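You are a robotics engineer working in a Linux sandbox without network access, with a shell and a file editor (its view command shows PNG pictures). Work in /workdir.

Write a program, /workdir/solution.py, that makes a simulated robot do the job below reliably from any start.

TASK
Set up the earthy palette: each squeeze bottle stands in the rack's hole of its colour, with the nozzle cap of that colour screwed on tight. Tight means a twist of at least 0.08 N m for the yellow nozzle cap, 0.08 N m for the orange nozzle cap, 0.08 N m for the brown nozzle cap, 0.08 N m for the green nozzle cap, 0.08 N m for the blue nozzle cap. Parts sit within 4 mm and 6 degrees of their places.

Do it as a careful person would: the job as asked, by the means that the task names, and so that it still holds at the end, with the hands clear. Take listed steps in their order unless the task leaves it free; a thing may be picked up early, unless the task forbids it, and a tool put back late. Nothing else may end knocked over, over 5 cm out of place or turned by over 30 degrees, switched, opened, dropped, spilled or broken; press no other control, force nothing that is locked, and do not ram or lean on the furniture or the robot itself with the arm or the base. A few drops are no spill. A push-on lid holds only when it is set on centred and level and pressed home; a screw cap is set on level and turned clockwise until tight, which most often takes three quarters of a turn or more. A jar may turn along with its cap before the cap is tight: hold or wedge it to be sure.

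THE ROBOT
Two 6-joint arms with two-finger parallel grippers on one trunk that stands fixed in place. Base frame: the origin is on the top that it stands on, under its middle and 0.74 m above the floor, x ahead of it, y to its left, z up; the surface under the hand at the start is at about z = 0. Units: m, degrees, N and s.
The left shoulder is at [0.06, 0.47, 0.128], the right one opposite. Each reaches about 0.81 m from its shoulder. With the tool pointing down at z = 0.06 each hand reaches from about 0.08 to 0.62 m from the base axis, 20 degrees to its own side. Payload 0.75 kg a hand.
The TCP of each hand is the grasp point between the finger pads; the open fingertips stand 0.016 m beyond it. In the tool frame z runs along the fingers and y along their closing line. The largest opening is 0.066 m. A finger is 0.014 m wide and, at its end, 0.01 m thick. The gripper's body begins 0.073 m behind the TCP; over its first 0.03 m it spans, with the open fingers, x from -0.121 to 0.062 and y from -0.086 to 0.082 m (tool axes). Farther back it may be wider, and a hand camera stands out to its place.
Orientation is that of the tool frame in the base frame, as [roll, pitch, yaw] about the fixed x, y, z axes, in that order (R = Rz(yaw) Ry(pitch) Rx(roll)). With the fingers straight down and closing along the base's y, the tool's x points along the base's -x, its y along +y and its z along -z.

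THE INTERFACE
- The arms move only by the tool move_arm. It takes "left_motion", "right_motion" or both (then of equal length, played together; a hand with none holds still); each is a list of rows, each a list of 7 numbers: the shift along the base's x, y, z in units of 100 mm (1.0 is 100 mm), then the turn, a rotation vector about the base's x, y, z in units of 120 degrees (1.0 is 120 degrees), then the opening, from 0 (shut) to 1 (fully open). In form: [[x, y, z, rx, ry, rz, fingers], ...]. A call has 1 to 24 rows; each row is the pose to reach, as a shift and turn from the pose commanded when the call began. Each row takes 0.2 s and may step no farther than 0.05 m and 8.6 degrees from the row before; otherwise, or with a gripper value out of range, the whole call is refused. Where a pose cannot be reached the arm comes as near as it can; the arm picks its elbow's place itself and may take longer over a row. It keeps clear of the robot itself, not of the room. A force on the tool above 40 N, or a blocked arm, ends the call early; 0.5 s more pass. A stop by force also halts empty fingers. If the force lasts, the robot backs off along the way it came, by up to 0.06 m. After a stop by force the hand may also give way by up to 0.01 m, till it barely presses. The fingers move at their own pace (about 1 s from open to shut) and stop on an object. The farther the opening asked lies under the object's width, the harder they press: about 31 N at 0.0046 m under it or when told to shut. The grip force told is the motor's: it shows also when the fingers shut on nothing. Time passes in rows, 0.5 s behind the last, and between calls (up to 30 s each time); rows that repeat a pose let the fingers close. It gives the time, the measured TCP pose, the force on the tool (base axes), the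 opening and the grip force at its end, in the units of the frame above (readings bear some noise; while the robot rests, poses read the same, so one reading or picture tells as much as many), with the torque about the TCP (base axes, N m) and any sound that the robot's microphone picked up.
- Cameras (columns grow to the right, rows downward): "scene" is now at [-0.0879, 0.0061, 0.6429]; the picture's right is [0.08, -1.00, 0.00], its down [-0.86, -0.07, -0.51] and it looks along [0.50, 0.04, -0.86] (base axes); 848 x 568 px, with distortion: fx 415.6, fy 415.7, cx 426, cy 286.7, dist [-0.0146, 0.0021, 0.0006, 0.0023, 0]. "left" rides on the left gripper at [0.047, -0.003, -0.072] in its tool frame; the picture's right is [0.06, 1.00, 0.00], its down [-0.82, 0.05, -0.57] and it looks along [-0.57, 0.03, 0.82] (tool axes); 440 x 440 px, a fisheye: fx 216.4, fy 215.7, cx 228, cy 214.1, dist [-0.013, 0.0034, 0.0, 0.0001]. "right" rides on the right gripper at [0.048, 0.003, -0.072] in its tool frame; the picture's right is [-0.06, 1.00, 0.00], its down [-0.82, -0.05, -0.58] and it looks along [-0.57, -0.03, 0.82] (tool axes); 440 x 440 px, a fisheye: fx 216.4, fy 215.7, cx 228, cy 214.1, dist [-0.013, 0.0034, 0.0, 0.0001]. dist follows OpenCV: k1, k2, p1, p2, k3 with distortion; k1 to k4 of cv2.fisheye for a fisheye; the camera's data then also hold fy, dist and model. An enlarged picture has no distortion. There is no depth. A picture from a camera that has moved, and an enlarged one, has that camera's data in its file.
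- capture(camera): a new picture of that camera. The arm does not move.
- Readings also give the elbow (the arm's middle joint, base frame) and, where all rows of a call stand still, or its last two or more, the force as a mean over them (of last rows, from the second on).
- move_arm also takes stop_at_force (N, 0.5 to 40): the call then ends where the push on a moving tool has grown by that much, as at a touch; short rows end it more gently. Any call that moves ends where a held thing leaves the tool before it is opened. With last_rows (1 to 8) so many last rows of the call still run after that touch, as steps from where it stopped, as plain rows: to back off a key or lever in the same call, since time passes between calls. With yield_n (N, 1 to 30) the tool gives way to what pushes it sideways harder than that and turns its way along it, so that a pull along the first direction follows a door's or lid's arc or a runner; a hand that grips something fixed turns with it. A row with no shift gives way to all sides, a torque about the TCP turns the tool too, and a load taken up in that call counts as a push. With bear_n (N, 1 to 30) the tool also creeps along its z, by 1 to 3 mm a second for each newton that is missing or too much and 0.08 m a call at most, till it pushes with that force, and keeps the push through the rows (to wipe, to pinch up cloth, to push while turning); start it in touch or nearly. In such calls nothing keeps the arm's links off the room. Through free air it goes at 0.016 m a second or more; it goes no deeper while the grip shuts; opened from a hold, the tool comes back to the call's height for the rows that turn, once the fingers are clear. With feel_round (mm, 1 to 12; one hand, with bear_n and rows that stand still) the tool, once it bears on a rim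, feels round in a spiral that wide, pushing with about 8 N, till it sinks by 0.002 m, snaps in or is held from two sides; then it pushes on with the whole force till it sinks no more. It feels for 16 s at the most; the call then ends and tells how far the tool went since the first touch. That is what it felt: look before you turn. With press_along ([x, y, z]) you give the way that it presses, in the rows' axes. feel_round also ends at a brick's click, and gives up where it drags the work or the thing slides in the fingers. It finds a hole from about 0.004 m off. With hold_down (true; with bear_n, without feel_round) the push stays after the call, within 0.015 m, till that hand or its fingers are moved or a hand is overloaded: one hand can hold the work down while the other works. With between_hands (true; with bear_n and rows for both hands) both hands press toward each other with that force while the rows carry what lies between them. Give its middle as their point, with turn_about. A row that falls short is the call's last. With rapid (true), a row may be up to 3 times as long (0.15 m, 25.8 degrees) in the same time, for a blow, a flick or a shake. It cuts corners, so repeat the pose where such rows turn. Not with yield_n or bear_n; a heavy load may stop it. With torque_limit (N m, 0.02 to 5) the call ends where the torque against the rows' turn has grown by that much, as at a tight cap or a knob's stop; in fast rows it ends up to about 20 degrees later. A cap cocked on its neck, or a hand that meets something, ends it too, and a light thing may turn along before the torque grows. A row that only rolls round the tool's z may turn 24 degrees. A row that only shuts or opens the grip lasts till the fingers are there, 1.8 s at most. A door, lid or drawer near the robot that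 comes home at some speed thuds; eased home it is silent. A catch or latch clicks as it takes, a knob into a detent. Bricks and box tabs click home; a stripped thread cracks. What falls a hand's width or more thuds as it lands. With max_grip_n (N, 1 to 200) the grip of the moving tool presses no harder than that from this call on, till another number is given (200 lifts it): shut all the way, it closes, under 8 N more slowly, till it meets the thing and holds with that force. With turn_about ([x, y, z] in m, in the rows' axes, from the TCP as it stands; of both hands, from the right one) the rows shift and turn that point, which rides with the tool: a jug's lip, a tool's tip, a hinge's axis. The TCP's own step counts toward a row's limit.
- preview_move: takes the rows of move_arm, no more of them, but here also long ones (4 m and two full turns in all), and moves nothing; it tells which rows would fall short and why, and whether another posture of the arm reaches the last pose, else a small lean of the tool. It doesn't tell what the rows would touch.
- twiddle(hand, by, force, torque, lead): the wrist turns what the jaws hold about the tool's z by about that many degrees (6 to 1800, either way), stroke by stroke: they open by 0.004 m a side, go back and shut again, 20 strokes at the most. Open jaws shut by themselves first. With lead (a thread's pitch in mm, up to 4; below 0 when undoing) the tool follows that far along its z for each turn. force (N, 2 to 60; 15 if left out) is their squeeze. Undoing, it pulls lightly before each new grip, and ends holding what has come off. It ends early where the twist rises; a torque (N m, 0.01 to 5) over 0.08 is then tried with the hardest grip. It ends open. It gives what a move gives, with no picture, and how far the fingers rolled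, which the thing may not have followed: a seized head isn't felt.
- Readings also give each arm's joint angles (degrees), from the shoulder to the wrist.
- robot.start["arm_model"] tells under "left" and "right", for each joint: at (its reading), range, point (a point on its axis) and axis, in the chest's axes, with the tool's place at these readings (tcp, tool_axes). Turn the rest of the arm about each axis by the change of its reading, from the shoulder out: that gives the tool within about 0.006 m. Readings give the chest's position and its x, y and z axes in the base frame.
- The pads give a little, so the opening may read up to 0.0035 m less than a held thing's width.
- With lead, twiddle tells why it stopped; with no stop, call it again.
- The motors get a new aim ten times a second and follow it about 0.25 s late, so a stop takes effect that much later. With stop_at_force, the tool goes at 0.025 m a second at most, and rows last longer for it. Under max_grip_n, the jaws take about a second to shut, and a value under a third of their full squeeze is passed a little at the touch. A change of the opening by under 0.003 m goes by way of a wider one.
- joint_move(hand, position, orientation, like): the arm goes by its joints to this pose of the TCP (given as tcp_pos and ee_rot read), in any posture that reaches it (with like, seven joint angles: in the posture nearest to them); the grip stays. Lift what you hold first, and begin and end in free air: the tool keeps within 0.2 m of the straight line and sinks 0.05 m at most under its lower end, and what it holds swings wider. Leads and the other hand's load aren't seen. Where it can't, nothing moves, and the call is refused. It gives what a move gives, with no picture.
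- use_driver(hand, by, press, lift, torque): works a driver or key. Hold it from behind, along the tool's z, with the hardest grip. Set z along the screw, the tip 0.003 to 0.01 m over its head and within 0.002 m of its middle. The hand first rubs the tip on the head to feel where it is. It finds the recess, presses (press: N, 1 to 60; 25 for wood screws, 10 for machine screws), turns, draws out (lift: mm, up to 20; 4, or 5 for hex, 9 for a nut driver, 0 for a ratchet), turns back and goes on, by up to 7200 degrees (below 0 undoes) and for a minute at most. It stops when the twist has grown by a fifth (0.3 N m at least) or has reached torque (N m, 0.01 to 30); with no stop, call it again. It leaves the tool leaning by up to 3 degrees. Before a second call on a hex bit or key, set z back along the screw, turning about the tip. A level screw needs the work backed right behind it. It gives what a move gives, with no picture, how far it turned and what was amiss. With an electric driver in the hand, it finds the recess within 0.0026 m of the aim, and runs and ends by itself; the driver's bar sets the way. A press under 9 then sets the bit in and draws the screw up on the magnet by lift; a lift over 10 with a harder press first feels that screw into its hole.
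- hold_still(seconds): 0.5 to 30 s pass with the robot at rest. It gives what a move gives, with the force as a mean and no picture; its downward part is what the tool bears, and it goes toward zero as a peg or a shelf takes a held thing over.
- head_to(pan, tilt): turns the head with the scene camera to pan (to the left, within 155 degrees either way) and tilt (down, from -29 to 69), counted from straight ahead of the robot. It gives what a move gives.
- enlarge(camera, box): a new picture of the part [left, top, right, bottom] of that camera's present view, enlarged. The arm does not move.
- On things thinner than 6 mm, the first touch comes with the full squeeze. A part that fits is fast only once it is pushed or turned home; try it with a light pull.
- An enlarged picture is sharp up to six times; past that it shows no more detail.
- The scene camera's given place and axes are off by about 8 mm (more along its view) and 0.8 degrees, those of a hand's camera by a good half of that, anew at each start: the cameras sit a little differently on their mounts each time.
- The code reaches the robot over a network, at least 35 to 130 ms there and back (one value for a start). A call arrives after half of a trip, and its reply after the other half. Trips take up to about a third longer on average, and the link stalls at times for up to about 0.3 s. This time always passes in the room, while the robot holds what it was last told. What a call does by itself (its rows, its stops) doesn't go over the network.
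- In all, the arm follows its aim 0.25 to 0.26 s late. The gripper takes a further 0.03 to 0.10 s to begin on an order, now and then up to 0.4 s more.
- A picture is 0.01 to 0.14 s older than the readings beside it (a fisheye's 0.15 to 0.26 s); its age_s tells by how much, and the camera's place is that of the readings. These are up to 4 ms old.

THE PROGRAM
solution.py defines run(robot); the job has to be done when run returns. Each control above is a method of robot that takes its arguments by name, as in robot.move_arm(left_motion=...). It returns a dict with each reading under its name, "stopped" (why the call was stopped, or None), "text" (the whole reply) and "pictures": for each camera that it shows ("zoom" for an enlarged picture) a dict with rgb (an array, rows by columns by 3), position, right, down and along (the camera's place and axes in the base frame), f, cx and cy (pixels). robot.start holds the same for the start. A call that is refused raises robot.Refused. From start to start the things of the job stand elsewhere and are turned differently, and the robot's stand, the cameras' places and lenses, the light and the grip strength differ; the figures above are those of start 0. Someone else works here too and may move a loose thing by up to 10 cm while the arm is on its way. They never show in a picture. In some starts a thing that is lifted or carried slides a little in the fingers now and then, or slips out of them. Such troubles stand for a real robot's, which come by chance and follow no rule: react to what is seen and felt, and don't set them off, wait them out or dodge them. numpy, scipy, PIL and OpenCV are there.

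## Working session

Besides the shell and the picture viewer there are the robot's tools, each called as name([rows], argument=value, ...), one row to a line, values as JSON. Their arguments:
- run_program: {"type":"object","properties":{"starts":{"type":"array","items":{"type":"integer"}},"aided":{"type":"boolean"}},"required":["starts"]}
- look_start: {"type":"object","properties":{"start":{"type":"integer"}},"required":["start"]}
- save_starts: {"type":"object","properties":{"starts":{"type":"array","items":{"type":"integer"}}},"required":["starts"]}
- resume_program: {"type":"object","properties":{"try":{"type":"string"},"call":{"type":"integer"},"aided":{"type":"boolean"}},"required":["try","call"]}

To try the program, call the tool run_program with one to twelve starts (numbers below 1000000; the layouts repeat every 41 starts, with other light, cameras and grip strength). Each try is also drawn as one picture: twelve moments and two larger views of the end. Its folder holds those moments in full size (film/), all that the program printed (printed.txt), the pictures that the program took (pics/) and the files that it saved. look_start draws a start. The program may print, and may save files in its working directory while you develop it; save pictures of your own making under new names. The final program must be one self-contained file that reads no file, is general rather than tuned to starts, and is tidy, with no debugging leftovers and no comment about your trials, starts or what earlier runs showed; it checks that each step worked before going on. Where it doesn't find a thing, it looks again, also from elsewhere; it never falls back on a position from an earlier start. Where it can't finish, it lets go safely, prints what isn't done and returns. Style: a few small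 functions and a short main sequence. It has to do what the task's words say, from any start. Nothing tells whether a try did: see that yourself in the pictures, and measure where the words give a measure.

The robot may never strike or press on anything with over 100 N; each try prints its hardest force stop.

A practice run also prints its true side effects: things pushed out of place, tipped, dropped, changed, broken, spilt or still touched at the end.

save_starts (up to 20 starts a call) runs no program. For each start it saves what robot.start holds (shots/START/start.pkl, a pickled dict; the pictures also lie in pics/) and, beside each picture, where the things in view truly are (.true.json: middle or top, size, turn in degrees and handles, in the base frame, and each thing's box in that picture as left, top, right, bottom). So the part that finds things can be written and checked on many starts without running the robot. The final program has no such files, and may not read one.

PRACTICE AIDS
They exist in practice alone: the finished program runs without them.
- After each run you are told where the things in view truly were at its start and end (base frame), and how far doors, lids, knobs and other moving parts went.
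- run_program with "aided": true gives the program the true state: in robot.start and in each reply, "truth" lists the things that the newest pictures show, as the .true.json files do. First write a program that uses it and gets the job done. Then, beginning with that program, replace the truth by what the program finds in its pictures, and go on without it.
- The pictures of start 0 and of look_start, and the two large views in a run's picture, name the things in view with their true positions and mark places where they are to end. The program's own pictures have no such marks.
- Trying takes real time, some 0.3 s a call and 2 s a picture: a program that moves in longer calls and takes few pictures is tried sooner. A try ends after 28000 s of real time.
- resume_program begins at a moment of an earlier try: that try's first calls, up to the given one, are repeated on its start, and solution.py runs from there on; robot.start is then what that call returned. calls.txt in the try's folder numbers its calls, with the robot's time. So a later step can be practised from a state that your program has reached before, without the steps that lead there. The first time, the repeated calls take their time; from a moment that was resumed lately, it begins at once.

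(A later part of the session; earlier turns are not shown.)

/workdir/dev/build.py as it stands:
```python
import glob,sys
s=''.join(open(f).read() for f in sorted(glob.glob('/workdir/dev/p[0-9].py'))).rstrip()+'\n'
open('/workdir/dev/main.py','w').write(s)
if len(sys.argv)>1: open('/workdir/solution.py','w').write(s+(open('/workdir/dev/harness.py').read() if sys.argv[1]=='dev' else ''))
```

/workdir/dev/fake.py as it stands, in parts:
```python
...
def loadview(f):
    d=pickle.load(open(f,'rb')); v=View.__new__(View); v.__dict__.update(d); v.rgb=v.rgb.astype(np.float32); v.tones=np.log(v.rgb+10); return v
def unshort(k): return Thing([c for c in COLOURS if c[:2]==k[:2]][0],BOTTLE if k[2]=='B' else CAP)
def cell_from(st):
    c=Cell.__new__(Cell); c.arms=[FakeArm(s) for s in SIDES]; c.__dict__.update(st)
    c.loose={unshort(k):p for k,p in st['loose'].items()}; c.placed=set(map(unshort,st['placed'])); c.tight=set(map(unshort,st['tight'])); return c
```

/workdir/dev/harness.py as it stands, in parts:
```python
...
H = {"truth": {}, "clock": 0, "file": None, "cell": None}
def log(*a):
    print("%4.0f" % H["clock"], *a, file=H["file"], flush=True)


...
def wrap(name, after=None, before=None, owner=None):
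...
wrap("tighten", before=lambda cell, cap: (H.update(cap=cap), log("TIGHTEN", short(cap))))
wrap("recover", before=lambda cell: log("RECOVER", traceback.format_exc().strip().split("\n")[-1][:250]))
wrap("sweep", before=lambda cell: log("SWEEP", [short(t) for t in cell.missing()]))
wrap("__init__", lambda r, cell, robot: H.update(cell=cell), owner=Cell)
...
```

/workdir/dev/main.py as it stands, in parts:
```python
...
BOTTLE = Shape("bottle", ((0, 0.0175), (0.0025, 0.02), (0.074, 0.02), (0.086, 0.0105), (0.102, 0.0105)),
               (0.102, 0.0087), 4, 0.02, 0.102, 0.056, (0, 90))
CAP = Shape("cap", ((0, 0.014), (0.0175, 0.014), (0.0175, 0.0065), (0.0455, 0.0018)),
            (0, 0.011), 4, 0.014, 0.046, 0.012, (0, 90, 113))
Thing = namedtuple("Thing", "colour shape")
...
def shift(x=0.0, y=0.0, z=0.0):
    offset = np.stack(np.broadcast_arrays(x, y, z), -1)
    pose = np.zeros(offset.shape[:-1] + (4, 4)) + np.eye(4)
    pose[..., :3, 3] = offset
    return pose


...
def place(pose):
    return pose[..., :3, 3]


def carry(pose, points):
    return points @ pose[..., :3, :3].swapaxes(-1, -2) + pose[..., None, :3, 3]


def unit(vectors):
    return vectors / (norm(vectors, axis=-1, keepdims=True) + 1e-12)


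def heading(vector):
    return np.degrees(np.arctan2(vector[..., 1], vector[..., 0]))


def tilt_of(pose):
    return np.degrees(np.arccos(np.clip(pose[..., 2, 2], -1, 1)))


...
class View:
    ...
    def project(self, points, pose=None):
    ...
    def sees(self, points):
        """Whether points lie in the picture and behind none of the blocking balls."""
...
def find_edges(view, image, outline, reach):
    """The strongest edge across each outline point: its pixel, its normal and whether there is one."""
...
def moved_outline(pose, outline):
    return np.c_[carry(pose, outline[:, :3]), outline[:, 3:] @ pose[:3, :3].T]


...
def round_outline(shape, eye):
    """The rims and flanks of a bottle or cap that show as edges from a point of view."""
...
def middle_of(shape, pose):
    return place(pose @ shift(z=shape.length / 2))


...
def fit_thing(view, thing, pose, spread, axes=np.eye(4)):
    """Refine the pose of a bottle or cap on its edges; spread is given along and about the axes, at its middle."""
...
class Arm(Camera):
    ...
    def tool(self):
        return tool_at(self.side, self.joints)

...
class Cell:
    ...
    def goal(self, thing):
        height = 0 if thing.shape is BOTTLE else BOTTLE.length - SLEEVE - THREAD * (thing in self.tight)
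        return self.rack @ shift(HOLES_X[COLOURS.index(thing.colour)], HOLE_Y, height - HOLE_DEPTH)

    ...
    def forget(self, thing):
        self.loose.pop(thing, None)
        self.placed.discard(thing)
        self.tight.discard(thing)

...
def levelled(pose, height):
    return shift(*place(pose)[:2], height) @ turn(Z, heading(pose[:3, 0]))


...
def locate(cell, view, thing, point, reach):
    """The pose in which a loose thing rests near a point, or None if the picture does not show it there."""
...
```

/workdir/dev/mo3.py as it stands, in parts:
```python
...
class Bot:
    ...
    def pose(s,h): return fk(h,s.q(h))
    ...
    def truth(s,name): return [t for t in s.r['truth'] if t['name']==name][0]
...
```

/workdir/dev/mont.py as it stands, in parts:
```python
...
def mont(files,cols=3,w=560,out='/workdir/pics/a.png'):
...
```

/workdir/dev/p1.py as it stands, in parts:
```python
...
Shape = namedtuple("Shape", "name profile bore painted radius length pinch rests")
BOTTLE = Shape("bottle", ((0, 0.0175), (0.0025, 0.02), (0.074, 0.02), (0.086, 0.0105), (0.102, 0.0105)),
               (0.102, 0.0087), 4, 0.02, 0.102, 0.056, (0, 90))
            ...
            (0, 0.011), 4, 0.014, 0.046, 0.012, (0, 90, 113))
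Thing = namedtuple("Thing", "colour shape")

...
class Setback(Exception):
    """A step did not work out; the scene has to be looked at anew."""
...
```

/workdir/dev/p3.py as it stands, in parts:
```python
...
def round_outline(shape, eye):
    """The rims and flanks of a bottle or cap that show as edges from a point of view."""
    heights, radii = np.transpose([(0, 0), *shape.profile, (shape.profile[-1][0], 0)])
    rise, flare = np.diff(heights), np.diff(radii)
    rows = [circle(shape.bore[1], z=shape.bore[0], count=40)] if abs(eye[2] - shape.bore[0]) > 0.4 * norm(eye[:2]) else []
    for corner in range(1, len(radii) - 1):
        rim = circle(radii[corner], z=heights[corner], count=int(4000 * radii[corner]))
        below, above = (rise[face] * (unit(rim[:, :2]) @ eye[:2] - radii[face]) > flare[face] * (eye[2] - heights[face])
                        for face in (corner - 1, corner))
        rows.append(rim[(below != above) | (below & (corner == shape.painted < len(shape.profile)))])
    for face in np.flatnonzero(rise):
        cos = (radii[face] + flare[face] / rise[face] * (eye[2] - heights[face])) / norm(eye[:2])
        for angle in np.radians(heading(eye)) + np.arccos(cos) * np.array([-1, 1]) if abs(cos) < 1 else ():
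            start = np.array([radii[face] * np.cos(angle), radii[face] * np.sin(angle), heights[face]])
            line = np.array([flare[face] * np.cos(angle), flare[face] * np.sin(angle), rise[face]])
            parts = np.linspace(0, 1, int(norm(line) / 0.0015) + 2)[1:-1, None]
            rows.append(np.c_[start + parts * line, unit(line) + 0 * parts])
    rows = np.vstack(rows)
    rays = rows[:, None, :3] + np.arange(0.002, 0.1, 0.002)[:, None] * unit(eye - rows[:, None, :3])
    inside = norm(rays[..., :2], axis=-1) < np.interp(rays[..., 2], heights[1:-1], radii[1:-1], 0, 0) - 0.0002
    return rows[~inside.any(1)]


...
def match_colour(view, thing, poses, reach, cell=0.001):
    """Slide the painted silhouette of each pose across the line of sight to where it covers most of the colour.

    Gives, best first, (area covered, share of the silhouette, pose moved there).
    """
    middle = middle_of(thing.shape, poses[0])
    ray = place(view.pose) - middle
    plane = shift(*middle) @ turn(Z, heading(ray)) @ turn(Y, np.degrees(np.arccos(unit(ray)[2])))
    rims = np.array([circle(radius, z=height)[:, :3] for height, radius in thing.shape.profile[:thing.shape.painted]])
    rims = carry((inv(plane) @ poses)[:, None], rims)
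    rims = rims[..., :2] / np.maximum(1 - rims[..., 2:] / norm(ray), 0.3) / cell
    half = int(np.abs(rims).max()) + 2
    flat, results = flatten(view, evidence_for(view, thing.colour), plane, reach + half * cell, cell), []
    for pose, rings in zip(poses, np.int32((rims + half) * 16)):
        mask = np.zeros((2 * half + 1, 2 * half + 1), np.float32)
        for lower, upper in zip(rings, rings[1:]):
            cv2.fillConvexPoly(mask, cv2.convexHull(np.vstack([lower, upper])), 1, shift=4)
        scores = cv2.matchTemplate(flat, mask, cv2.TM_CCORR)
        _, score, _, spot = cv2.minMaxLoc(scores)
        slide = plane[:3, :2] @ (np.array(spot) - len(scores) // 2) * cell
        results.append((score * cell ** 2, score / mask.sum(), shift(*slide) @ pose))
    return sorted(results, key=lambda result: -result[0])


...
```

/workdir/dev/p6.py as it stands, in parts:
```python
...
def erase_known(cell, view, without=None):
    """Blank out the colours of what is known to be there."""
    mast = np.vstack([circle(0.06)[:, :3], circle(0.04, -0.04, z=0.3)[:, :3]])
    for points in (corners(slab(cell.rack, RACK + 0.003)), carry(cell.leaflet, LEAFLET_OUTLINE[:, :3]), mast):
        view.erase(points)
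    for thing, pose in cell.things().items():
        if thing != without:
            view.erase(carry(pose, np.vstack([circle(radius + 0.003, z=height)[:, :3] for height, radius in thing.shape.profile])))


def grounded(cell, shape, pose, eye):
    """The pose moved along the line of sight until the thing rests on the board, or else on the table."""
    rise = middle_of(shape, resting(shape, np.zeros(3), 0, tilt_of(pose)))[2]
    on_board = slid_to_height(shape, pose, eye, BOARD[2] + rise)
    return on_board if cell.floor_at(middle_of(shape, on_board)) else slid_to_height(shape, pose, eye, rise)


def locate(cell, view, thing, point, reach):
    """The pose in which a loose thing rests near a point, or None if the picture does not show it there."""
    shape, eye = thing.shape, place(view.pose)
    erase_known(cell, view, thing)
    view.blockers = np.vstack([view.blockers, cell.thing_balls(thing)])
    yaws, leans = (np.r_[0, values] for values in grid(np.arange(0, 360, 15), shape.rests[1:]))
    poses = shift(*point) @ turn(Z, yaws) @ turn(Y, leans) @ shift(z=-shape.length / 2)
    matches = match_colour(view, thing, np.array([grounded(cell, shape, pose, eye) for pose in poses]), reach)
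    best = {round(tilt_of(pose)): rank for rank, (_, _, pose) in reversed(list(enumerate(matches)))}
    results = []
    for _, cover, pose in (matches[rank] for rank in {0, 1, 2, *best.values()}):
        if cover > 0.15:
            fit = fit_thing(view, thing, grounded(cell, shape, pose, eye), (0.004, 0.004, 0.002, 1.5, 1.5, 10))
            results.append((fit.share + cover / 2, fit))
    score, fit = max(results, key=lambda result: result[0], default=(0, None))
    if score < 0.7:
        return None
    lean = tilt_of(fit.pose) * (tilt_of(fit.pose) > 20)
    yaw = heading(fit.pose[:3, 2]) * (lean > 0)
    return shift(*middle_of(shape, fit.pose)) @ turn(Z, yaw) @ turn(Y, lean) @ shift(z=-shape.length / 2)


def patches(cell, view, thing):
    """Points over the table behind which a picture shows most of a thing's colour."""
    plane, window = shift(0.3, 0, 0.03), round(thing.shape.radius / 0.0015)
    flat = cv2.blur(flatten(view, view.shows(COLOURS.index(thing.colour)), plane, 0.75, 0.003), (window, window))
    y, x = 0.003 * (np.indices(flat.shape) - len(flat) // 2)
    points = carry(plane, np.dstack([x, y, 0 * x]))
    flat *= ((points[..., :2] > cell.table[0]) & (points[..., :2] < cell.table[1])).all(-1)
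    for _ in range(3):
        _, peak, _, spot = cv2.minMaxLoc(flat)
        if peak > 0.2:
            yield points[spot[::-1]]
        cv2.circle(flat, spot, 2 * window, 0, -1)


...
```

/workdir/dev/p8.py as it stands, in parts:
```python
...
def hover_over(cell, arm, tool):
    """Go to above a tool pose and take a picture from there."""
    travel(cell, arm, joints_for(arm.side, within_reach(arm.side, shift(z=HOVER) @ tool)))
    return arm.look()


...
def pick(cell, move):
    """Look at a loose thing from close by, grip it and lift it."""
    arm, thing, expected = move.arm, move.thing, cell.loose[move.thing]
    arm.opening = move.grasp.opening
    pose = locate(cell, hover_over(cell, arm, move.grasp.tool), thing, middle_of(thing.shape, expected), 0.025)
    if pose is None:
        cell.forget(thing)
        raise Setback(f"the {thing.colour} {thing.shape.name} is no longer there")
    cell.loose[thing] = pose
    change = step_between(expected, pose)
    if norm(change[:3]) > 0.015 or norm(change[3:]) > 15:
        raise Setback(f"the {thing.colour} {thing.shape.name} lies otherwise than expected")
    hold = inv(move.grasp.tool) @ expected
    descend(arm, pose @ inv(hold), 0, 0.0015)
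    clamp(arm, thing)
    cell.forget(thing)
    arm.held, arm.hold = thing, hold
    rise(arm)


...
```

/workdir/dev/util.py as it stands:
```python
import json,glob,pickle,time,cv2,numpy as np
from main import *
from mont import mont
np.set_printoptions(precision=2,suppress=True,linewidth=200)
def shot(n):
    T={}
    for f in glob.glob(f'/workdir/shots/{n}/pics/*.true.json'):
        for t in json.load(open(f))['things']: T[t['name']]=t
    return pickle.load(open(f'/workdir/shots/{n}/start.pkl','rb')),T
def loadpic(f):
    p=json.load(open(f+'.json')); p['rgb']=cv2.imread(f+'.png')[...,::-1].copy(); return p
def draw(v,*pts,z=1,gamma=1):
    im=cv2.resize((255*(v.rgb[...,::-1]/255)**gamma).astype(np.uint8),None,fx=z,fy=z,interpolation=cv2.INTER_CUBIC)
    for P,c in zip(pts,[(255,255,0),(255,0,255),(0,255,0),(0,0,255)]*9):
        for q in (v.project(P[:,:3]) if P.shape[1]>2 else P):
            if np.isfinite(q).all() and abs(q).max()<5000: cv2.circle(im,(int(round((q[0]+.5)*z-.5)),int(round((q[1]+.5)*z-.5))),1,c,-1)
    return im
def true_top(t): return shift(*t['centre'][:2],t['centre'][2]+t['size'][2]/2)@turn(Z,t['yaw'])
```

run_program(starts=[15], aided=true)

```text
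start 15: the program ran to its end; ended at 466 s after 236 calls; force stops 0; side effects: none; picture: runs/027_start15/film.png
truly, at the start (base frame, m): paint bottle rack middle [0.294, -0.021, 0.031], turned -91.0 degrees; yellow squeeze bottle middle [0.344, 0.29, 0.065], turned -134.0 degrees; orange squeeze bottle middle [0.153, 0.223, 0.065], turned -176.0 degrees; brown squeeze bottle middle [0.406, 0.087, 0.065], turned -61.0 degrees; green squeeze bottle middle [0.197, 0.4, 0.051], turned 36.0 degrees; blue squeeze bottle middle [0.161, 0.131, 0.065], turned -8.0 degrees; yellow nozzle cap middle [0.439, -0.037, 0.037], turned 60.0 degrees; orange nozzle cap middle [0.316, -0.312, 0.037], turned -153.0 degrees; brown nozzle cap middle [0.428, -0.215, 0.037], turned 148.0 degrees; green nozzle cap middle [0.162, -0.204, 0.037], turned 66.0 degrees; blue nozzle cap middle [0.212, -0.359, 0.037], turned 37.0 degrees; bottle work board middle [0.301, -0.021, 0.007], turned -91.0 degrees; palette leaflet middle [0.577, -0.002, 0.133], turned -90.0 degrees
truly, at the end (base frame, m): paint bottle rack middle [0.294, -0.021, 0.031], turned -91.0 degrees; yellow squeeze bottle middle [0.303, 0.106, 0.073], turned -165.0 degrees; orange squeeze bottle middle [0.153, 0.223, 0.065], turned -176.0 degrees; brown squeeze bottle middle [0.406, 0.087, 0.065], turned -61.0 degrees; green squeeze bottle middle [0.197, 0.4, 0.051], turned 36.0 degrees; blue squeeze bottle middle [0.161, 0.131, 0.065], turned -8.0 degrees; yellow nozzle cap middle [0.439, -0.037, 0.037], turned 60.0 degrees; orange nozzle cap middle [0.316, -0.312, 0.037], turned -153.0 degrees; brown nozzle cap middle [0.428, -0.215, 0.037], turned 148.0 degrees; green nozzle cap middle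 [0.162, -0.204, 0.037], turned 66.0 degrees; blue nozzle cap middle [0.212, -0.359, 0.037], turned 37.0 degrees
Setback: the orange bottle is no longer there
Setback: the orange bottle is no longer there
Setback: the orange bottle is no longer there
Setback: the orange bottle is no longer there
Setback: the orange bottle is no longer there
Setback: the orange bottle is no longer there
Setback: the orange bottle is no longer there
Setback: the orange bottle is no longer there
Setback: the orange bottle is no longer there
Setback: the orange bottle is no longer there
Setback: the orange bottle is no longer there
Setback: the orange bottle is no longer there
Setback: the orange bottle is no longer there
Setback: the orange bottle is no longer there
Setback: the orange bottle is no longer there
Setback: the orange bottle is no longer there
Setback: the orange bottle is no longer there
Setback: the orange bottle is no longer there
Setback: the orange bottle is no longer there
Setback: the orange bottle is no longer there
Setback: the orange bottle is no longer there
Not done: orange bottle, brown bottle, green bottle, blue bottle, yellow cap, orange cap, brown cap, green cap, blue cap
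```

```bash
cd /workdir && head -42 runs/027_start15/log.txt | cut -c1-250; tail -2 runs/027_start15/log.txt; cat dev/t6.out | tail -n +16
```

```text
   4   find_rack 0.70 [-12.    7.2   4.6  -0.1   0.4   0.7]
  17   find_rack 0.79 [ 7.5  3.3  4.2  1.  -2.9 -1.5]
  69   find_rack 0.60 [-11.4  -5.3   8.   -1.5   1.3   2. ]
 119   sightings  0.75:0.2 0.71:0.1 0.74:0.8 0.74:0.9 0.67:1.1 0.72:1.5 0.76:1.5 0.59:1.5 0.55:1.5 0.60:1.5 0.59:1.5 0.59:2.6 0.50:2.8
 119   cal scene [ 7.4 -7.3 -7.1  0.1 -0.4 -0.6] [122.1 107.1  89.8]
 119   cal left [ 0.5  0.3 -0.8 -2.1  0.6 -1.2  1.   1.7  2.3 -0.  -0.3 -0.1] [142.8 124.  107.6]
 119   cal right [ 0.8  0.3 -0.1 -2.8 -0.3  3.2 -4.9  3.   5.3  0.   0.8  0.2] [119.1 104.   86.5]
 119   rack [-0.8 -2.9  0.   0.  -0.   0.2] board [-1.1 -3.2  7. ] leaflet [ -89.2   -0.9 -133. ] table [ -50. -630.  680.  635.]
 119   locate yeB [ 1.1  0.7 -1.6] tilt 0/0 v014
 119   locate orB [ 0.4  1.1 -1.2] tilt 0/0 v015
 119   locate brB [-0.4 -0.2 -0.5] tilt 0/0 v016
 119   locate grB [ 0.9  0.4 -1.7] tilt 0/0 v017
 119   locate blB [-0.   0.9 -1.1] tilt 0/0 v018
 119   locate yeC [-0.8 -0.8  0.2] tilt 0/0 v019
 119   locate orC [-0.5 -0.4 -0.6] tilt 0/0 v020
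 119   locate brC [-0.9 -0.8 -0.5] tilt 0/0 v021
 119   locate grC [-1.5  0.6 -0.3] tilt 0/0 v022
 119   locate blC [-1.6 -0.5  0. ] tilt 0/0 v023
 119 MOVE yeB left cost 2.1 home tilt 0 real 238
 137   locate yeB [ 1.4  0.2 -0.8] tilt 0/0 v024
 146    hold [1.2 0.3 0.4] tilt 1/0 pinch [-1.4 -0.6  5.8] [  0.6   0.8 -57.3] v025
 153    sink True [ 0.1 -1.2  0.5] 
 159   locate blB [-0.1  0.8 -1. ] tilt 0/0 v026
 159 MOVE orB left cost 2.3 home tilt 0 real 282
 166   locate orB NONE v027
 166 RECOVER <run_path>.Setback: the orange bottle is no longer there
 173   locate orB [ 0.8  1.6 -1.7] tilt 0/0 v028
 173 MOVE orB left cost 2.3 home tilt 0 real 306
 180   locate orB NONE v029
 180 RECOVER <run_path>.Setback: the orange bottle is no longer there
 187   locate orB [ 0.6  1.3 -1.6] tilt 0/0 v030
 187 MOVE orB left cost 2.3 home tilt 0 real 332
 195   locate orB NONE v031
 195 RECOVER <run_path>.Setback: the orange bottle is no longer there
 202   locate orB [ 0.5  1.3 -1.6] tilt 0/0 v032
 202 MOVE orB left cost 2.3 home tilt 0 real 358
 210   locate orB NONE v033
 210 RECOVER <run_path>.Setback: the orange bottle is no longer there
 217   locate orB [ 0.4  1.2 -1.3] tilt 0/0 v034
 217 MOVE orB left cost 2.3 home tilt 0 real 386
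 224   locate orB NONE v035
 224 RECOVER <run_path>.Setback: the orange bottle is no longer there
 466   locate orB [ 0.4  1.2 -1.3] tilt 0/0 v068
 466 END real 775 cpu 147 calls 236
19 42s far 0.416 15 blB_>L:11 yeC>:5 orC>:4 brC>:4 blC_>:13  
20 41s far 0.534 14 blB>:4 yeC>:5 orC_>L:25 orC_>:12  
21 33s far 0.546 14 yeB>:4 brC>:6 grC>:5 blC>:5  
22 136s far 0.547 11 yeC>:5 orC>:6 brC_>L:14 brC_>:10 LEFT [('blue', 'bottle', array([0.57, 0.25]), np.float64(49.0)), ('green', 'cap', array([0.44, 0.  ]), np.float64(0.0)), ('blue', 'cap', array([ 0.27, -0.45]), np.float64(0.0))]
23 47s far 0.511 15 yeB_>L:10 yeB_>:8 orC>:5 grC>:5 blC>:5  
24 32s far 0.546 13 blB:14 yeC>:4 orC>:5 brC_>:13  
25 34s far 0.547 14 yeC>:5 brC>:5 grC>:5 blC>:5  
26 44s far 0.534 14 orC>:7 brC>:5 grC>:9 blC>:4  
27 17s far 0.511 11 yeC>:5  
28 37s far 0.491 13 yeB>:4 brC>:6 blC>:5  
29 41s far 0.532 13 grB_>L:10 grC>:5 blC>:5  
```

```bash
cd /workdir/dev && cat > sv.py <<'E'
from fake import *
import sys
PAL=np.uint8([(0,220,240),(0,110,255),(20,40,90),(0,160,0),(255,0,0),(128,128,128),(170,200,210),(255,255,255)])
def show(f,z=2):
    v=loadview(f); c=cell_from(v.cell); th=unshort(v.what); pts=[]
    if hasattr(v,'hold'): P=v.tool@v.hold
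    elif hasattr(v,'point'):
        b=v.blockers; P=locate(c,v,th,v.point,v.reach); v.blockers=b
    else: P=c.goal(th)
    if P is None:
        t=v.truth[f"{th.colour} {'squeeze bottle' if th.shape is BOTTLE else 'nozzle cap'}"]; P=shift(*t['centre'])@shift(z=-th.shape.length/2); print('NONE')
    o=carry(P,round_outline(th.shape,place(inv(P)@v.pose))[:,:3]); s=v.sees(o)
    return [draw(v,o[s],o[~s],z=z,gamma=.8),cv2.resize(PAL[v.paints],None,fx=z,fy=z,interpolation=0)]
if __name__=='__main__':
    d=sorted(glob.glob('/workdir/runs/'+sys.argv[1]+'*'))[-1]
    mont(sum((show(f'{d}/v{int(k):03d}.pkl') for k in sys.argv[2:]),[]),4 if len(sys.argv)>4 else 2,450 if len(sys.argv)>4 else 750)
E
python sv.py 027 27 25
```

```text
NONE
```

View /workdir/pics/a.png

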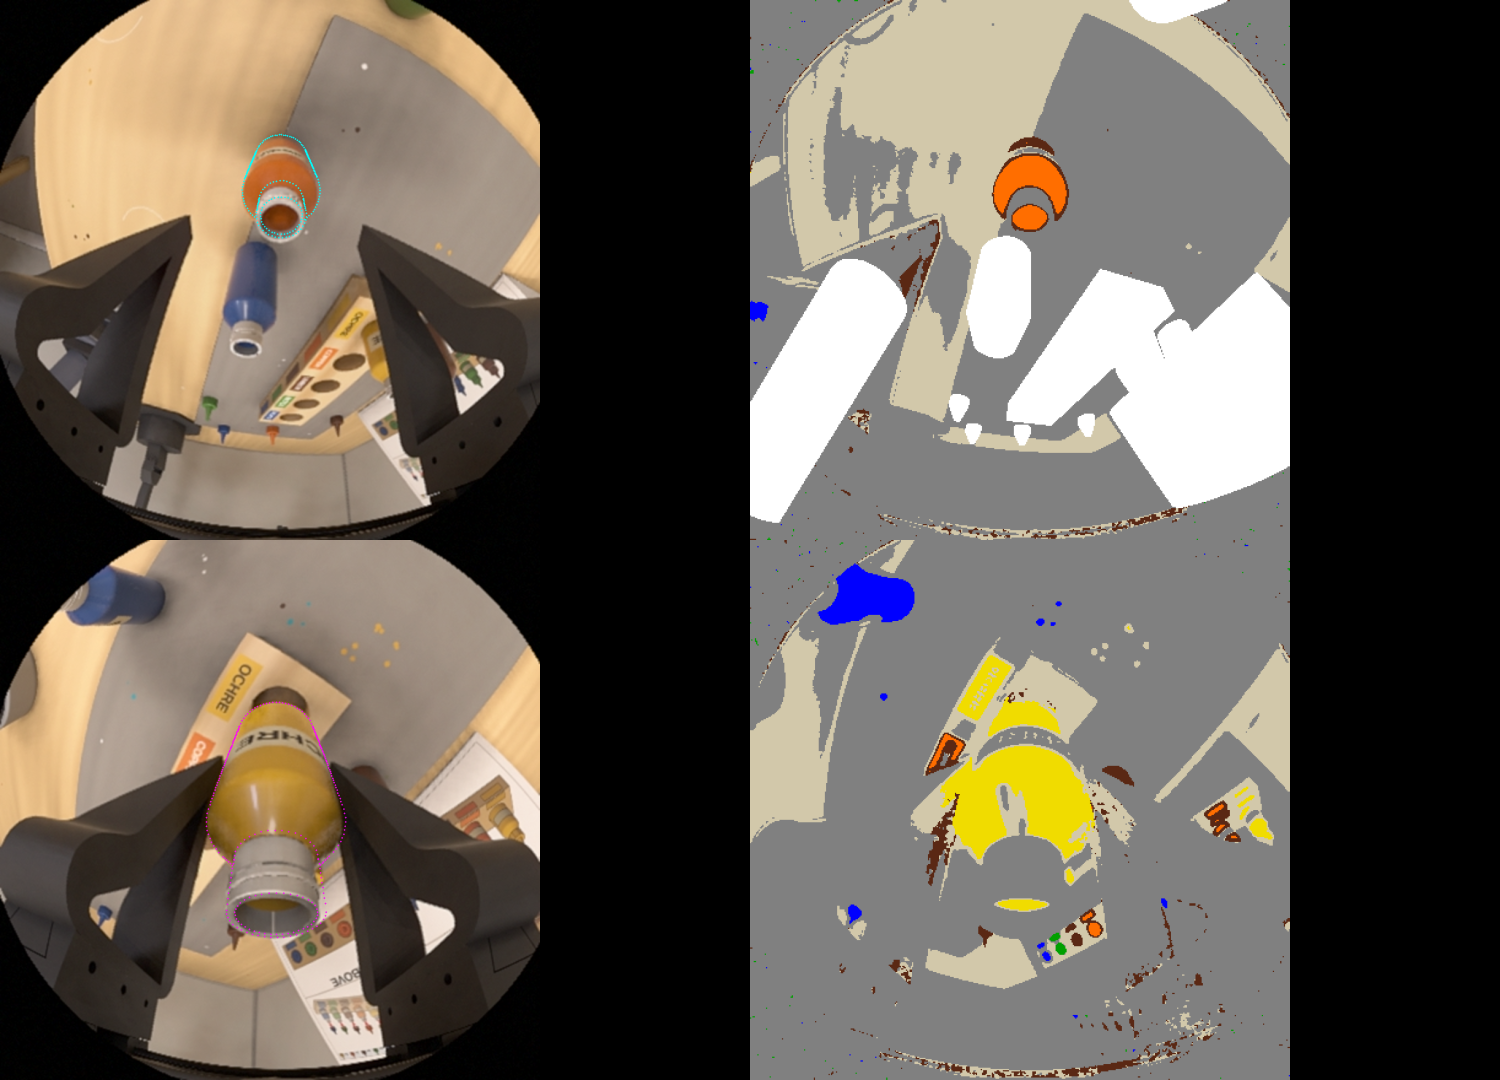

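```bash
cd /workdir/dev && cat > dbg.py <<'E'
from fake import *
import main,sys
mc,ft=main.match_colour,main.fit_thing
def m(v,th,*a):
    r=mc(v,th,*a); print(' match',[('%.0f'%(x[0]*1e6),'%.2f'%x[1],round(tilt_of(x[2])),round(heading(x[2][:3,2]))) for x in r[:5]]); return r
def f(v,th,p,*a):
    r=ft(v,th,p,*a); print(' fit %.2f'%r.share,(middle_of(th.shape,p)-tc)*1000,(middle_of(th.shape,r.pose)-tc)*1000,round(tilt_of(r.pose)),round(heading(r.pose[:3,2]))); return r
main.match_colour,main.fit_thing=m,f
d=sorted(glob.glob('/workdir/runs/'+sys.argv[1]+'*'))[-1]
for k in sys.argv[2:]:
    v=loadview(f'{d}/v{int(k):03d}.pkl'); c=cell_from(v.cell); th=unshort(v.what); c.loose.pop(th,None)
    t=v.truth[f"{th.colour} {'squeeze bottle' if th.shape is BOTTLE else 'nozzle cap'}"]; tc=np.array(t['centre']); print(k,v.what,t['tilt'],len(v.blockers))
    main.locate(c,v,th,v.point,v.reach)
E
python dbg.py 027 27 24 15 19
```

```text
27 orB 0 93
 match [('784', '0.39', 0, 0), ('572', '0.24', 90, 90), ('512', '0.20', 90, -90), ('477', '0.20', 90, 75), ('468', '0.19', 90, -105)]
 fit 0.37 [ 0.76 -2.12 -0.  ] [-0.16 -2.04  1.2 ] 0 -6
 fit 0.18 [  3.32 -26.75 -31.  ] [  2.99 -26.04 -30.13] 90 91
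 fit 0.20 [  3.06 -39.85 -31.  ] [  3.67 -39.6  -29.66] 90 -91
24 yeB 0 93
 match [('574', '0.29', 0, 0), ('133', '0.06', 90, 180), ('124', '0.05', 90, 0), ('119', '0.05', 90, 120), ('115', '0.05', 90, -165)]
 fit 0.61 [ 0.83 -2.5   0.  ] [ 0.67 -2.76 -0.75] 0 -31
15 orB 0 10
 match [('1768', '0.72', 0, 0), ('1423', '0.45', 90, -135), ('1378', '0.43', 90, 45), ('1254', '0.40', 90, -150), ('1222', '0.39', 90, -120)]
 fit 0.62 [-1.06 -1.98 -0.  ] [-0.4  -1.79 -1.16] 0 -120
 fit 0.21 [  3.77   1.35 -31.  ] [  5.92   4.8  -30.29] 90 -133
 fit 0.24 [ 21.36  20.   -31.  ] [ 21.34  21.23 -31.44] 91 47
19 yeC 0 50
 match [('734', '0.85', 0, 0), ('729', '0.81', 90, 0), ('717', '0.88', 113, 0), ('692', '0.77', 90, -15), ('691', '0.84', 113, -15)]
 fit 0.62 [-0.77 -3.21  0.  ] [-1.59 -3.69  0.2 ] 1 6
 fit 0.49 [ 8.23 -3.76 -9.  ] [  9.16  -4.3  -11.  ] 90 -4
 fit 0.54 [  5.69  -3.6  -12.26] [  5.17  -4.05 -12.37] 113 -4
```

```bash
cd /workdir/dev && cat > sv2.py <<'E'
from fake import *
import sys
def show(f,W=520):
    v=loadview(f); c=cell_from(v.cell); th=unshort(v.what)
    if hasattr(v,'hold'): P=v.tool@v.hold; v.blockers=v.blockers[:28]
    else:
        t=v.truth[f"{th.colour} {'squeeze bottle' if th.shape is BOTTLE else 'nozzle cap'}"]; b=v.blockers
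        P=locate(c,v,th,v.point,v.reach) if hasattr(v,'point') else c.goal(th); v.blockers=b
        if P is None: P=shift(*t['centre'])@shift(z=-th.shape.length/2)
        P=fit_thing(v,th,P,(.004,.004,.002,1.5,1.5,10)).pose
    o=moved_outline(P,round_outline(th.shape,place(inv(P)@v.pose))); s=v.sees(o[:,:3])
    mm=v.focal[0]/norm(middle_of(th.shape,P)-place(v.pose))/1000; reach=max(.8*mm,1.5)
    px,nr,fo=find_edges(v,v.tones,o,reach); u=v.project(o[:,:3]); good=fo&(abs(((u-px)*nr).sum(1))<reach/2)
    z=int(W/(np.ptp(u,axis=0).max()*1.25))+1
    im=draw(v,o[s&good],o[s&~good],o[~s],z=z,gamma=.7); m=((u.min(0)+u.max(0))/2*z).astype(int); h=int(np.ptp(u,axis=0).max()*z*.6)
    print(f[-8:],v.what,'mm %.1f'%mm,'%.2f'%good[s].mean())
    return im[max(0,m[1]-h):m[1]+h,max(0,m[0]-h):m[0]+h]
d=sorted(glob.glob('/workdir/runs/'+sys.argv[1]+'*'))[-1]
ims=[cv2.resize(show(f'{d}/v{int(k):03d}.pkl'),(520,520),interpolation=cv2.INTER_AREA) for k in sys.argv[2:]]
while len(ims)%3: ims.append(0*ims[0])
cv2.imwrite('/workdir/pics/a.png',np.vstack([np.hstack(ims[i:i+3]) for i in range(0,len(ims),3)]))
E
python sv2.py 027 27 24 25 15 19 21
```

```text
v027.pkl orB mm 1.4 0.27
v024.pkl yeB mm 1.4 0.58
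v025.pkl yeB mm 2.3 0.43
v015.pkl orB mm 3.3 0.61
v019.pkl yeC mm 3.2 0.67
v021.pkl brC mm 3.2 0.78
```

View /workdir/pics/a.png

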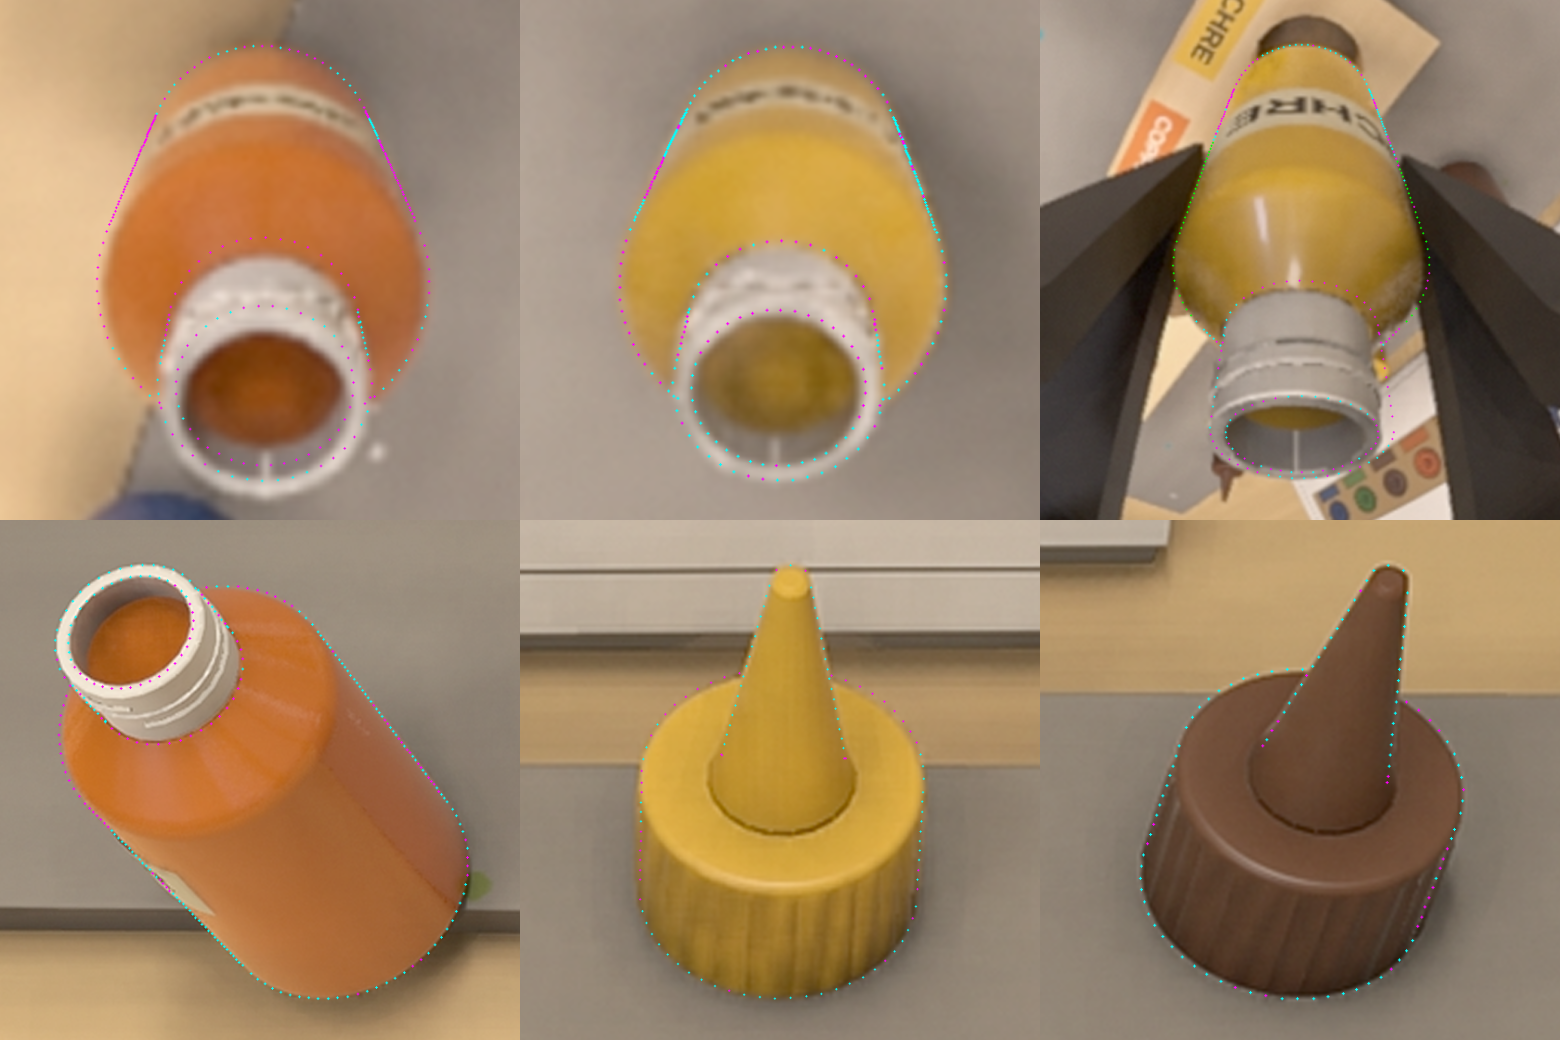

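```bash
cd /workdir/dev && sed -i 's/parts = np.linspace(0, 1, int(norm(line) \/ 0.0015) + 2)\[1:-1, None\]/parts = np.linspace(0, 1, int(norm(np.cross(line, unit(eye - start))) \/ 0.0015) + 2)[1:-1, None]/' p3.py && python build.py && cat > fitdims.py <<'E'
from fake import *
import sys
def mk(kind,p):
    p=np.array(p)/1000
    if kind=='B': return BOTTLE._replace(profile=((0,p[0]),(.0025,p[1]),(p[2],p[1]),(p[3],p[4]),(p[5],p[4])),bore=(p[5],p[6]))
    return CAP._replace(profile=((0,p[0]),(p[1]-.001,p[0]),(p[1],p[2]),(p[1],p[3]),(p[4],p[5])),painted=5)
P0={'B':[17.5,20,73.5,87.5,10.3,102,8.6],'C':[14,17.3,13,6.5,45.5,1.8]}
files=[f for a in sys.argv[2:] for f in sorted(glob.glob(a))]; kind=sys.argv[1]; V=[]
for f in files:
    v=loadview(f)
    if not hasattr(v,'point') or v.what[2]!=kind: continue
    th=unshort(v.what); t=v.truth[f"{th.colour} {'squeeze bottle' if th.shape is BOTTLE else 'nozzle cap'}"]
    if t['tilt']: continue
    v.blockers=v.blockers; c=cell_from(v.cell); fr=place(c.rack)-true_top(v.truth['paint bottle rack'])[:3,3]
    P=shift(*(t['centre']+fr))@shift(z=-th.shape.length/2); P=shift(z=round(P[2,3]/.014)*.014-P[2,3])@P
    V.append([v,th,P])
p=np.array(P0[kind],float); print(len(V))
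for it in range(4):
    sh=mk(kind,p); rows=[]
    for e in V:
        v,th,P=e; th=Thing(th.colour,sh); fit=fit_thing(v,th,P,(.003,.003,.0007,.3,.3,1)); e[2]=P=levelled(fit.pose,P[2,3]); 
        eye=place(inv(fit.pose)@v.pose); o=round_outline(sh,eye); o=o[v.sees(carry(fit.pose,o[:,:3]))]
        mm=v.focal[0]/norm(eye)/1000; px,nr,fo=find_edges(v,v.tones,moved_outline(fit.pose,o),max(1.2*mm,1.5))
        rows.append((v,fit.pose,o[fo],px[fo],nr[fo],mm,fit.share))
    def deform(o,q):
        a,b=mk(kind,p),mk(kind,q); A=np.array([*a.profile,a.bore]); B=np.array([*b.profile,b.bore]); hr=np.c_[o[:,2],norm(o[:,:2],axis=1)]
        out=hr.copy(); best=np.full(len(o),9.)
        for i,j in [(i,i+1) for i in range(len(A)-2)]+[(len(A)-1,len(A)-1)]:
            d=A[j]-A[i]; t=np.clip((hr-A[i])@d/(d@d+1e-12),0,1)[:,None]; g=norm(hr-A[i]-t*d,axis=1); k=g<best-1e-7; best[k]=g[k]; out[k]=(B[i]+t*(B[j]-B[i]))[k]
        return np.c_[unit(o[:,:2])*out[:,1:],out[:,0]]
    n=len(p)
    def res(x):
        r=[(x[:n]-P0[kind])/3]
        for i,(v,P,o,px,nr,mm,_) in enumerate(rows):
            s=x[n+3*i:n+3*i+3]; r+=[((v.project(carry(shift(*s/1000)@P,deform(o,x[:n])))-px)*nr).sum(1)/mm,[s[2]/2]]
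        return np.concatenate(r)
    s=least_squares(res,np.r_[p,np.zeros(3*len(rows))],loss='cauchy',f_scale=.3,max_nfev=10); p=s.x[:n]; print(p,np.array([r[-1] for r in rows]))
E
python fitdims.py B '../runs/027*/v01[4-8].pkl' '../runs/027*/v02[4679].pkl'; python fitdims.py C '../runs/027*/v0[12]*.pkl'
```

```text
9
[ 17.5   19.88  73.33  87.16  10.23 102.67   8.32] [0.71 0.69 0.57 0.58 0.7  0.62 0.69 0.46 0.49]
[ 17.5   19.8   73.33  87.21  10.24 102.86   8.3 ] [0.81 0.85 0.75 0.77 0.84 0.76 0.8  0.61 0.72]
[ 17.5   19.78  73.52  87.3   10.23 102.95   8.29] [0.81 0.81 0.79 0.75 0.84 0.76 0.83 0.63 0.71]
[ 17.5   19.77  73.56  87.35  10.22 103.02   8.28] [0.78 0.79 0.78 0.76 0.81 0.77 0.81 0.63 0.71]
5
[14.19 16.79 13.    6.96 45.83  1.53] [0.82 0.81 0.81 0.76 0.78]
[14.21 16.76 13.    7.06 45.92  1.5 ] [0.84 0.88 0.93 0.85 0.92]
[14.23 16.71 13.    7.14 45.96  1.48] [0.89 0.86 0.92 0.9  0.92]
[14.24 16.69 13.    7.14 45.98  1.48] [0.87 0.88 0.88 0.85 0.94]
```

```bash
cd /workdir/dev && python - <<'E'
s=open('p1.py').read()
a=s.index('BOTTLE = Shape'); b=s.index('Thing = namedtuple')
s=s[:a]+'''BOTTLE = Shape("bottle", ((0, 0.0175), (0.0025, 0.0198), (0.0733, 0.0198), (0.0871, 0.0102), (0.1026, 0.0102)),
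               (0.1026, 0.0083), 4, 0.02, 0.102, 0.056, (0, 90))
CAP = Shape("cap", ((0, 0.0142), (0.0157, 0.0142), (0.0167, 0.013), (0.0167, 0.0071), (0.0459, 0.0015)),
            (0, 0.011), 5, 0.014, 0.046, 0.012, (0, 90, 113))
'''+s[b:]
open('p1.py','w').write(s)
s=open('p3.py').read()
s=s.replace("for height, radius in thing.shape.profile[:thing.shape.painted]])","for height, radius in thing.shape.profile])")
s=s.replace('''        for lower, upper in zip(rings, rings[1:]):
            cv2.fillConvexPoly(mask, cv2.convexHull(np.vstack([lower, upper])), 1, shift=4)
''','''        for corner in range(1, len(rings)):
            cv2.fillConvexPoly(mask, cv2.convexHull(np.vstack(rings[corner - 1:corner + 1])), int(corner < thing.shape.painted), shift=4)
''')
open('p3.py','w').write(s)
s=open('p6.py').read()
a=s.index('    results = []\n'); b=s.index('    lean = tilt_of(fit.pose)')
s=s[:a]+'''    fits = [(fit_thing(view, thing, grounded(cell, shape, pose, eye), (0.004, 0.004, 0.002, 1.5, 1.5, 10)), cover)
            for _, cover, pose in (matches[rank] for rank in {0, 1, 2, *best.values()}) if cover > max(0.1, matches[0][1] - 0.2)]
    fit, _ = max(fits, key=lambda pair: pair[0].share + pair[1] / 2, default=(None, 0))
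    if fit is None or fit.share < 0.42:
        return None
'''+s[b:]
s=s.replace('''def patches(''','''def still_there(view, thing, pose):
    """Whether a picture shows a thing's colour just where it is thought to be."""
    _, cover, match = match_colour(view, thing, pose[None], 0.015)[0]
    return cover > 0.2 and norm(place(match) - place(pose)) < 0.006


def patches(''')
open('p6.py','w').write(s)
s=open('p8.py').read()
s=s.replace('''    pose = locate(cell, hover_over(cell, arm, move.grasp.tool), thing, middle_of(thing.shape, expected), 0.025)
    if pose is None:
        cell.forget(thing)
        raise Setback(f"the {thing.colour} {thing.shape.name} is no longer there")
    cell.loose[thing] = pose
''','''    view = hover_over(cell, arm, move.grasp.tool)
    pose = locate(cell, view, thing, middle_of(thing.shape, expected), 0.025)
    if pose is None and not still_there(view, thing, expected):
        cell.forget(thing)
        raise Setback(f"the {thing.colour} {thing.shape.name} is no longer there")
    cell.loose[thing] = pose = expected if pose is None else pose
''')
open('p8.py','w').write(s)
s=open('harness.py').read()
s=s.replace('''wrap("recover", before=lambda cell: log("RECOVER", traceback.format_exc().strip().split("\\n")[-1][:250]))''','''def on_recover(cell):
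    log("RECOVER", traceback.format_exc().strip().split("\\n")[-1][:250])
    H["setbacks"] = H.get("setbacks", 0) + 1
    if H["setbacks"] > MAX_SETBACKS:
        raise RuntimeError("too many setbacks")


MAX_SETBACKS = 5
wrap("recover", before=on_recover)''')
open('harness.py','w').write(s)
E
python build.py dev; python dbg.py 027 27 19 21
```

```text
27 orB 0 93
 match [('755', '0.57', 0, 0), ('569', '0.24', 90, 90), ('516', '0.22', 90, -90), ('483', '0.20', 90, -105), ('470', '0.20', 90, 75)]
 fit 0.51 [ 1.09 -3.13 -0.  ] [-0.07 -1.94  1.16] 0 -43
19 yeC 0 50
 match [('741', '0.86', 0, 0), ('728', '0.82', 90, 0), ('714', '0.89', 113, 0), ('695', '0.78', 90, -15), ('690', '0.85', 113, -15)]
 fit 0.89 [-0.77 -3.21  0.  ] [-1.53 -3.66  0.32] 0 154
 fit 0.57 [ 8.06 -3.75 -8.8 ] [  9.13  -4.35 -11.08] 94 -4
 fit 0.50 [  6.04  -3.63 -12.67] [  6.09  -4.09 -12.68] 112 -3
21 brC 0 60
 match [('728', '0.84', 0, 0), ('690', '0.78', 90, -30), ('686', '0.77', 90, -15), ('686', '0.85', 113, -30), ('681', '0.84', 113, -15)]
 fit 0.90 [-1.18 -3.68  0.  ] [-2.57 -3.42  0.83] 0 138
 fit 0.66 [ 7.03 -8.17 -8.8 ] [ 6.77 -7.36 -9.63] 93 -23
 fit 0.68 [ 7.8  -6.31 -8.8 ] [ 6.61 -7.3  -9.42] 93 -22
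 fit 0.50 [  3.56  -7.81 -12.67] [  3.9   -6.42 -11.89] 112 -23
```

run_program(starts=[15], aided=true)

```text
start 15: the program ran to its end; ended at 366 s after 183 calls; force stops 0; side effects: none; picture: runs/028_start15/film.png
truly, at the start (base frame, m): paint bottle rack middle [0.294, -0.021, 0.031], turned -91.0 degrees; yellow squeeze bottle middle [0.344, 0.29, 0.065], turned -134.0 degrees; orange squeeze bottle middle [0.153, 0.223, 0.065], turned -176.0 degrees; brown squeeze bottle middle [0.406, 0.087, 0.065], turned -61.0 degrees; green squeeze bottle middle [0.197, 0.4, 0.051], turned 36.0 degrees; blue squeeze bottle middle [0.161, 0.131, 0.065], turned -8.0 degrees; yellow nozzle cap middle [0.439, -0.037, 0.037], turned 60.0 degrees; orange nozzle cap middle [0.316, -0.312, 0.037], turned -153.0 degrees; brown nozzle cap middle [0.428, -0.215, 0.037], turned 148.0 degrees; green nozzle cap middle [0.162, -0.204, 0.037], turned 66.0 degrees; blue nozzle cap middle [0.212, -0.359, 0.037], turned 37.0 degrees; bottle work board middle [0.301, -0.021, 0.007], turned -91.0 degrees; palette leaflet middle [0.577, -0.002, 0.133], turned -90.0 degrees
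truly, at the end (base frame, m): paint bottle rack middle [0.294, -0.021, 0.031], turned -91.0 degrees; yellow squeeze bottle middle [0.302, 0.106, 0.073], turned -163.0 degrees; orange squeeze bottle middle [0.301, 0.042, 0.073], turned -162.0 degrees; brown squeeze bottle middle [0.301, -0.021, 0.073], turned -62.0 degrees; green squeeze bottle middle [0.357, 0.28, 0.065], turned 156.0 degrees; blue squeeze bottle middle [0.3, -0.149, 0.073], turned -9.0 degrees; yellow nozzle cap middle [0.439, -0.037, 0.037], turned 60.0 degrees; orange nozzle cap middle [0.316, -0.312, 0.037], turned -153.0 degrees; brown nozzle cap middle [0.428, -0.215, 0.037], turned 148.0 degrees; green nozzle cap middle [0.162, -0.204, 0.037], turned 66.0 degrees; blue nozzle cap middle [0.212, -0.359, 0.037], turned 37.0 degrees; bottle work board middle [0.301, -0.021, 0.007], turned -91.0 degrees; palette leaflet middle [0.577, -0.002, 0.133], turned -90.0 degrees
Setback: the green bottle cannot be put down as it is held
Setback: the green bottle does not sit well in the fingers
Setback: the green bottle does not sit well in the fingers
Setback: the green bottle does not sit well in the fingers
Setback: the green bottle does not sit well in the fingers
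Setback: the left arm was stopped: stopped in row 8 (left hand): the held thing left the tool; the commanded pose is now the measured one
CRASH    ~~~^^^^^^^^^^^^
  File "solution.py", line 1330, in run
    recover(cell)
    ~~~~~~~^^^^^^
  File "solution.py", line 1392, in outer
    before(*a, **k)
    ~~~~~~^^^^^^^^^
  File "solution.py", line 1449, in on_recover
    raise RuntimeError("too many setbacks")
RuntimeError: too many setbacks
```

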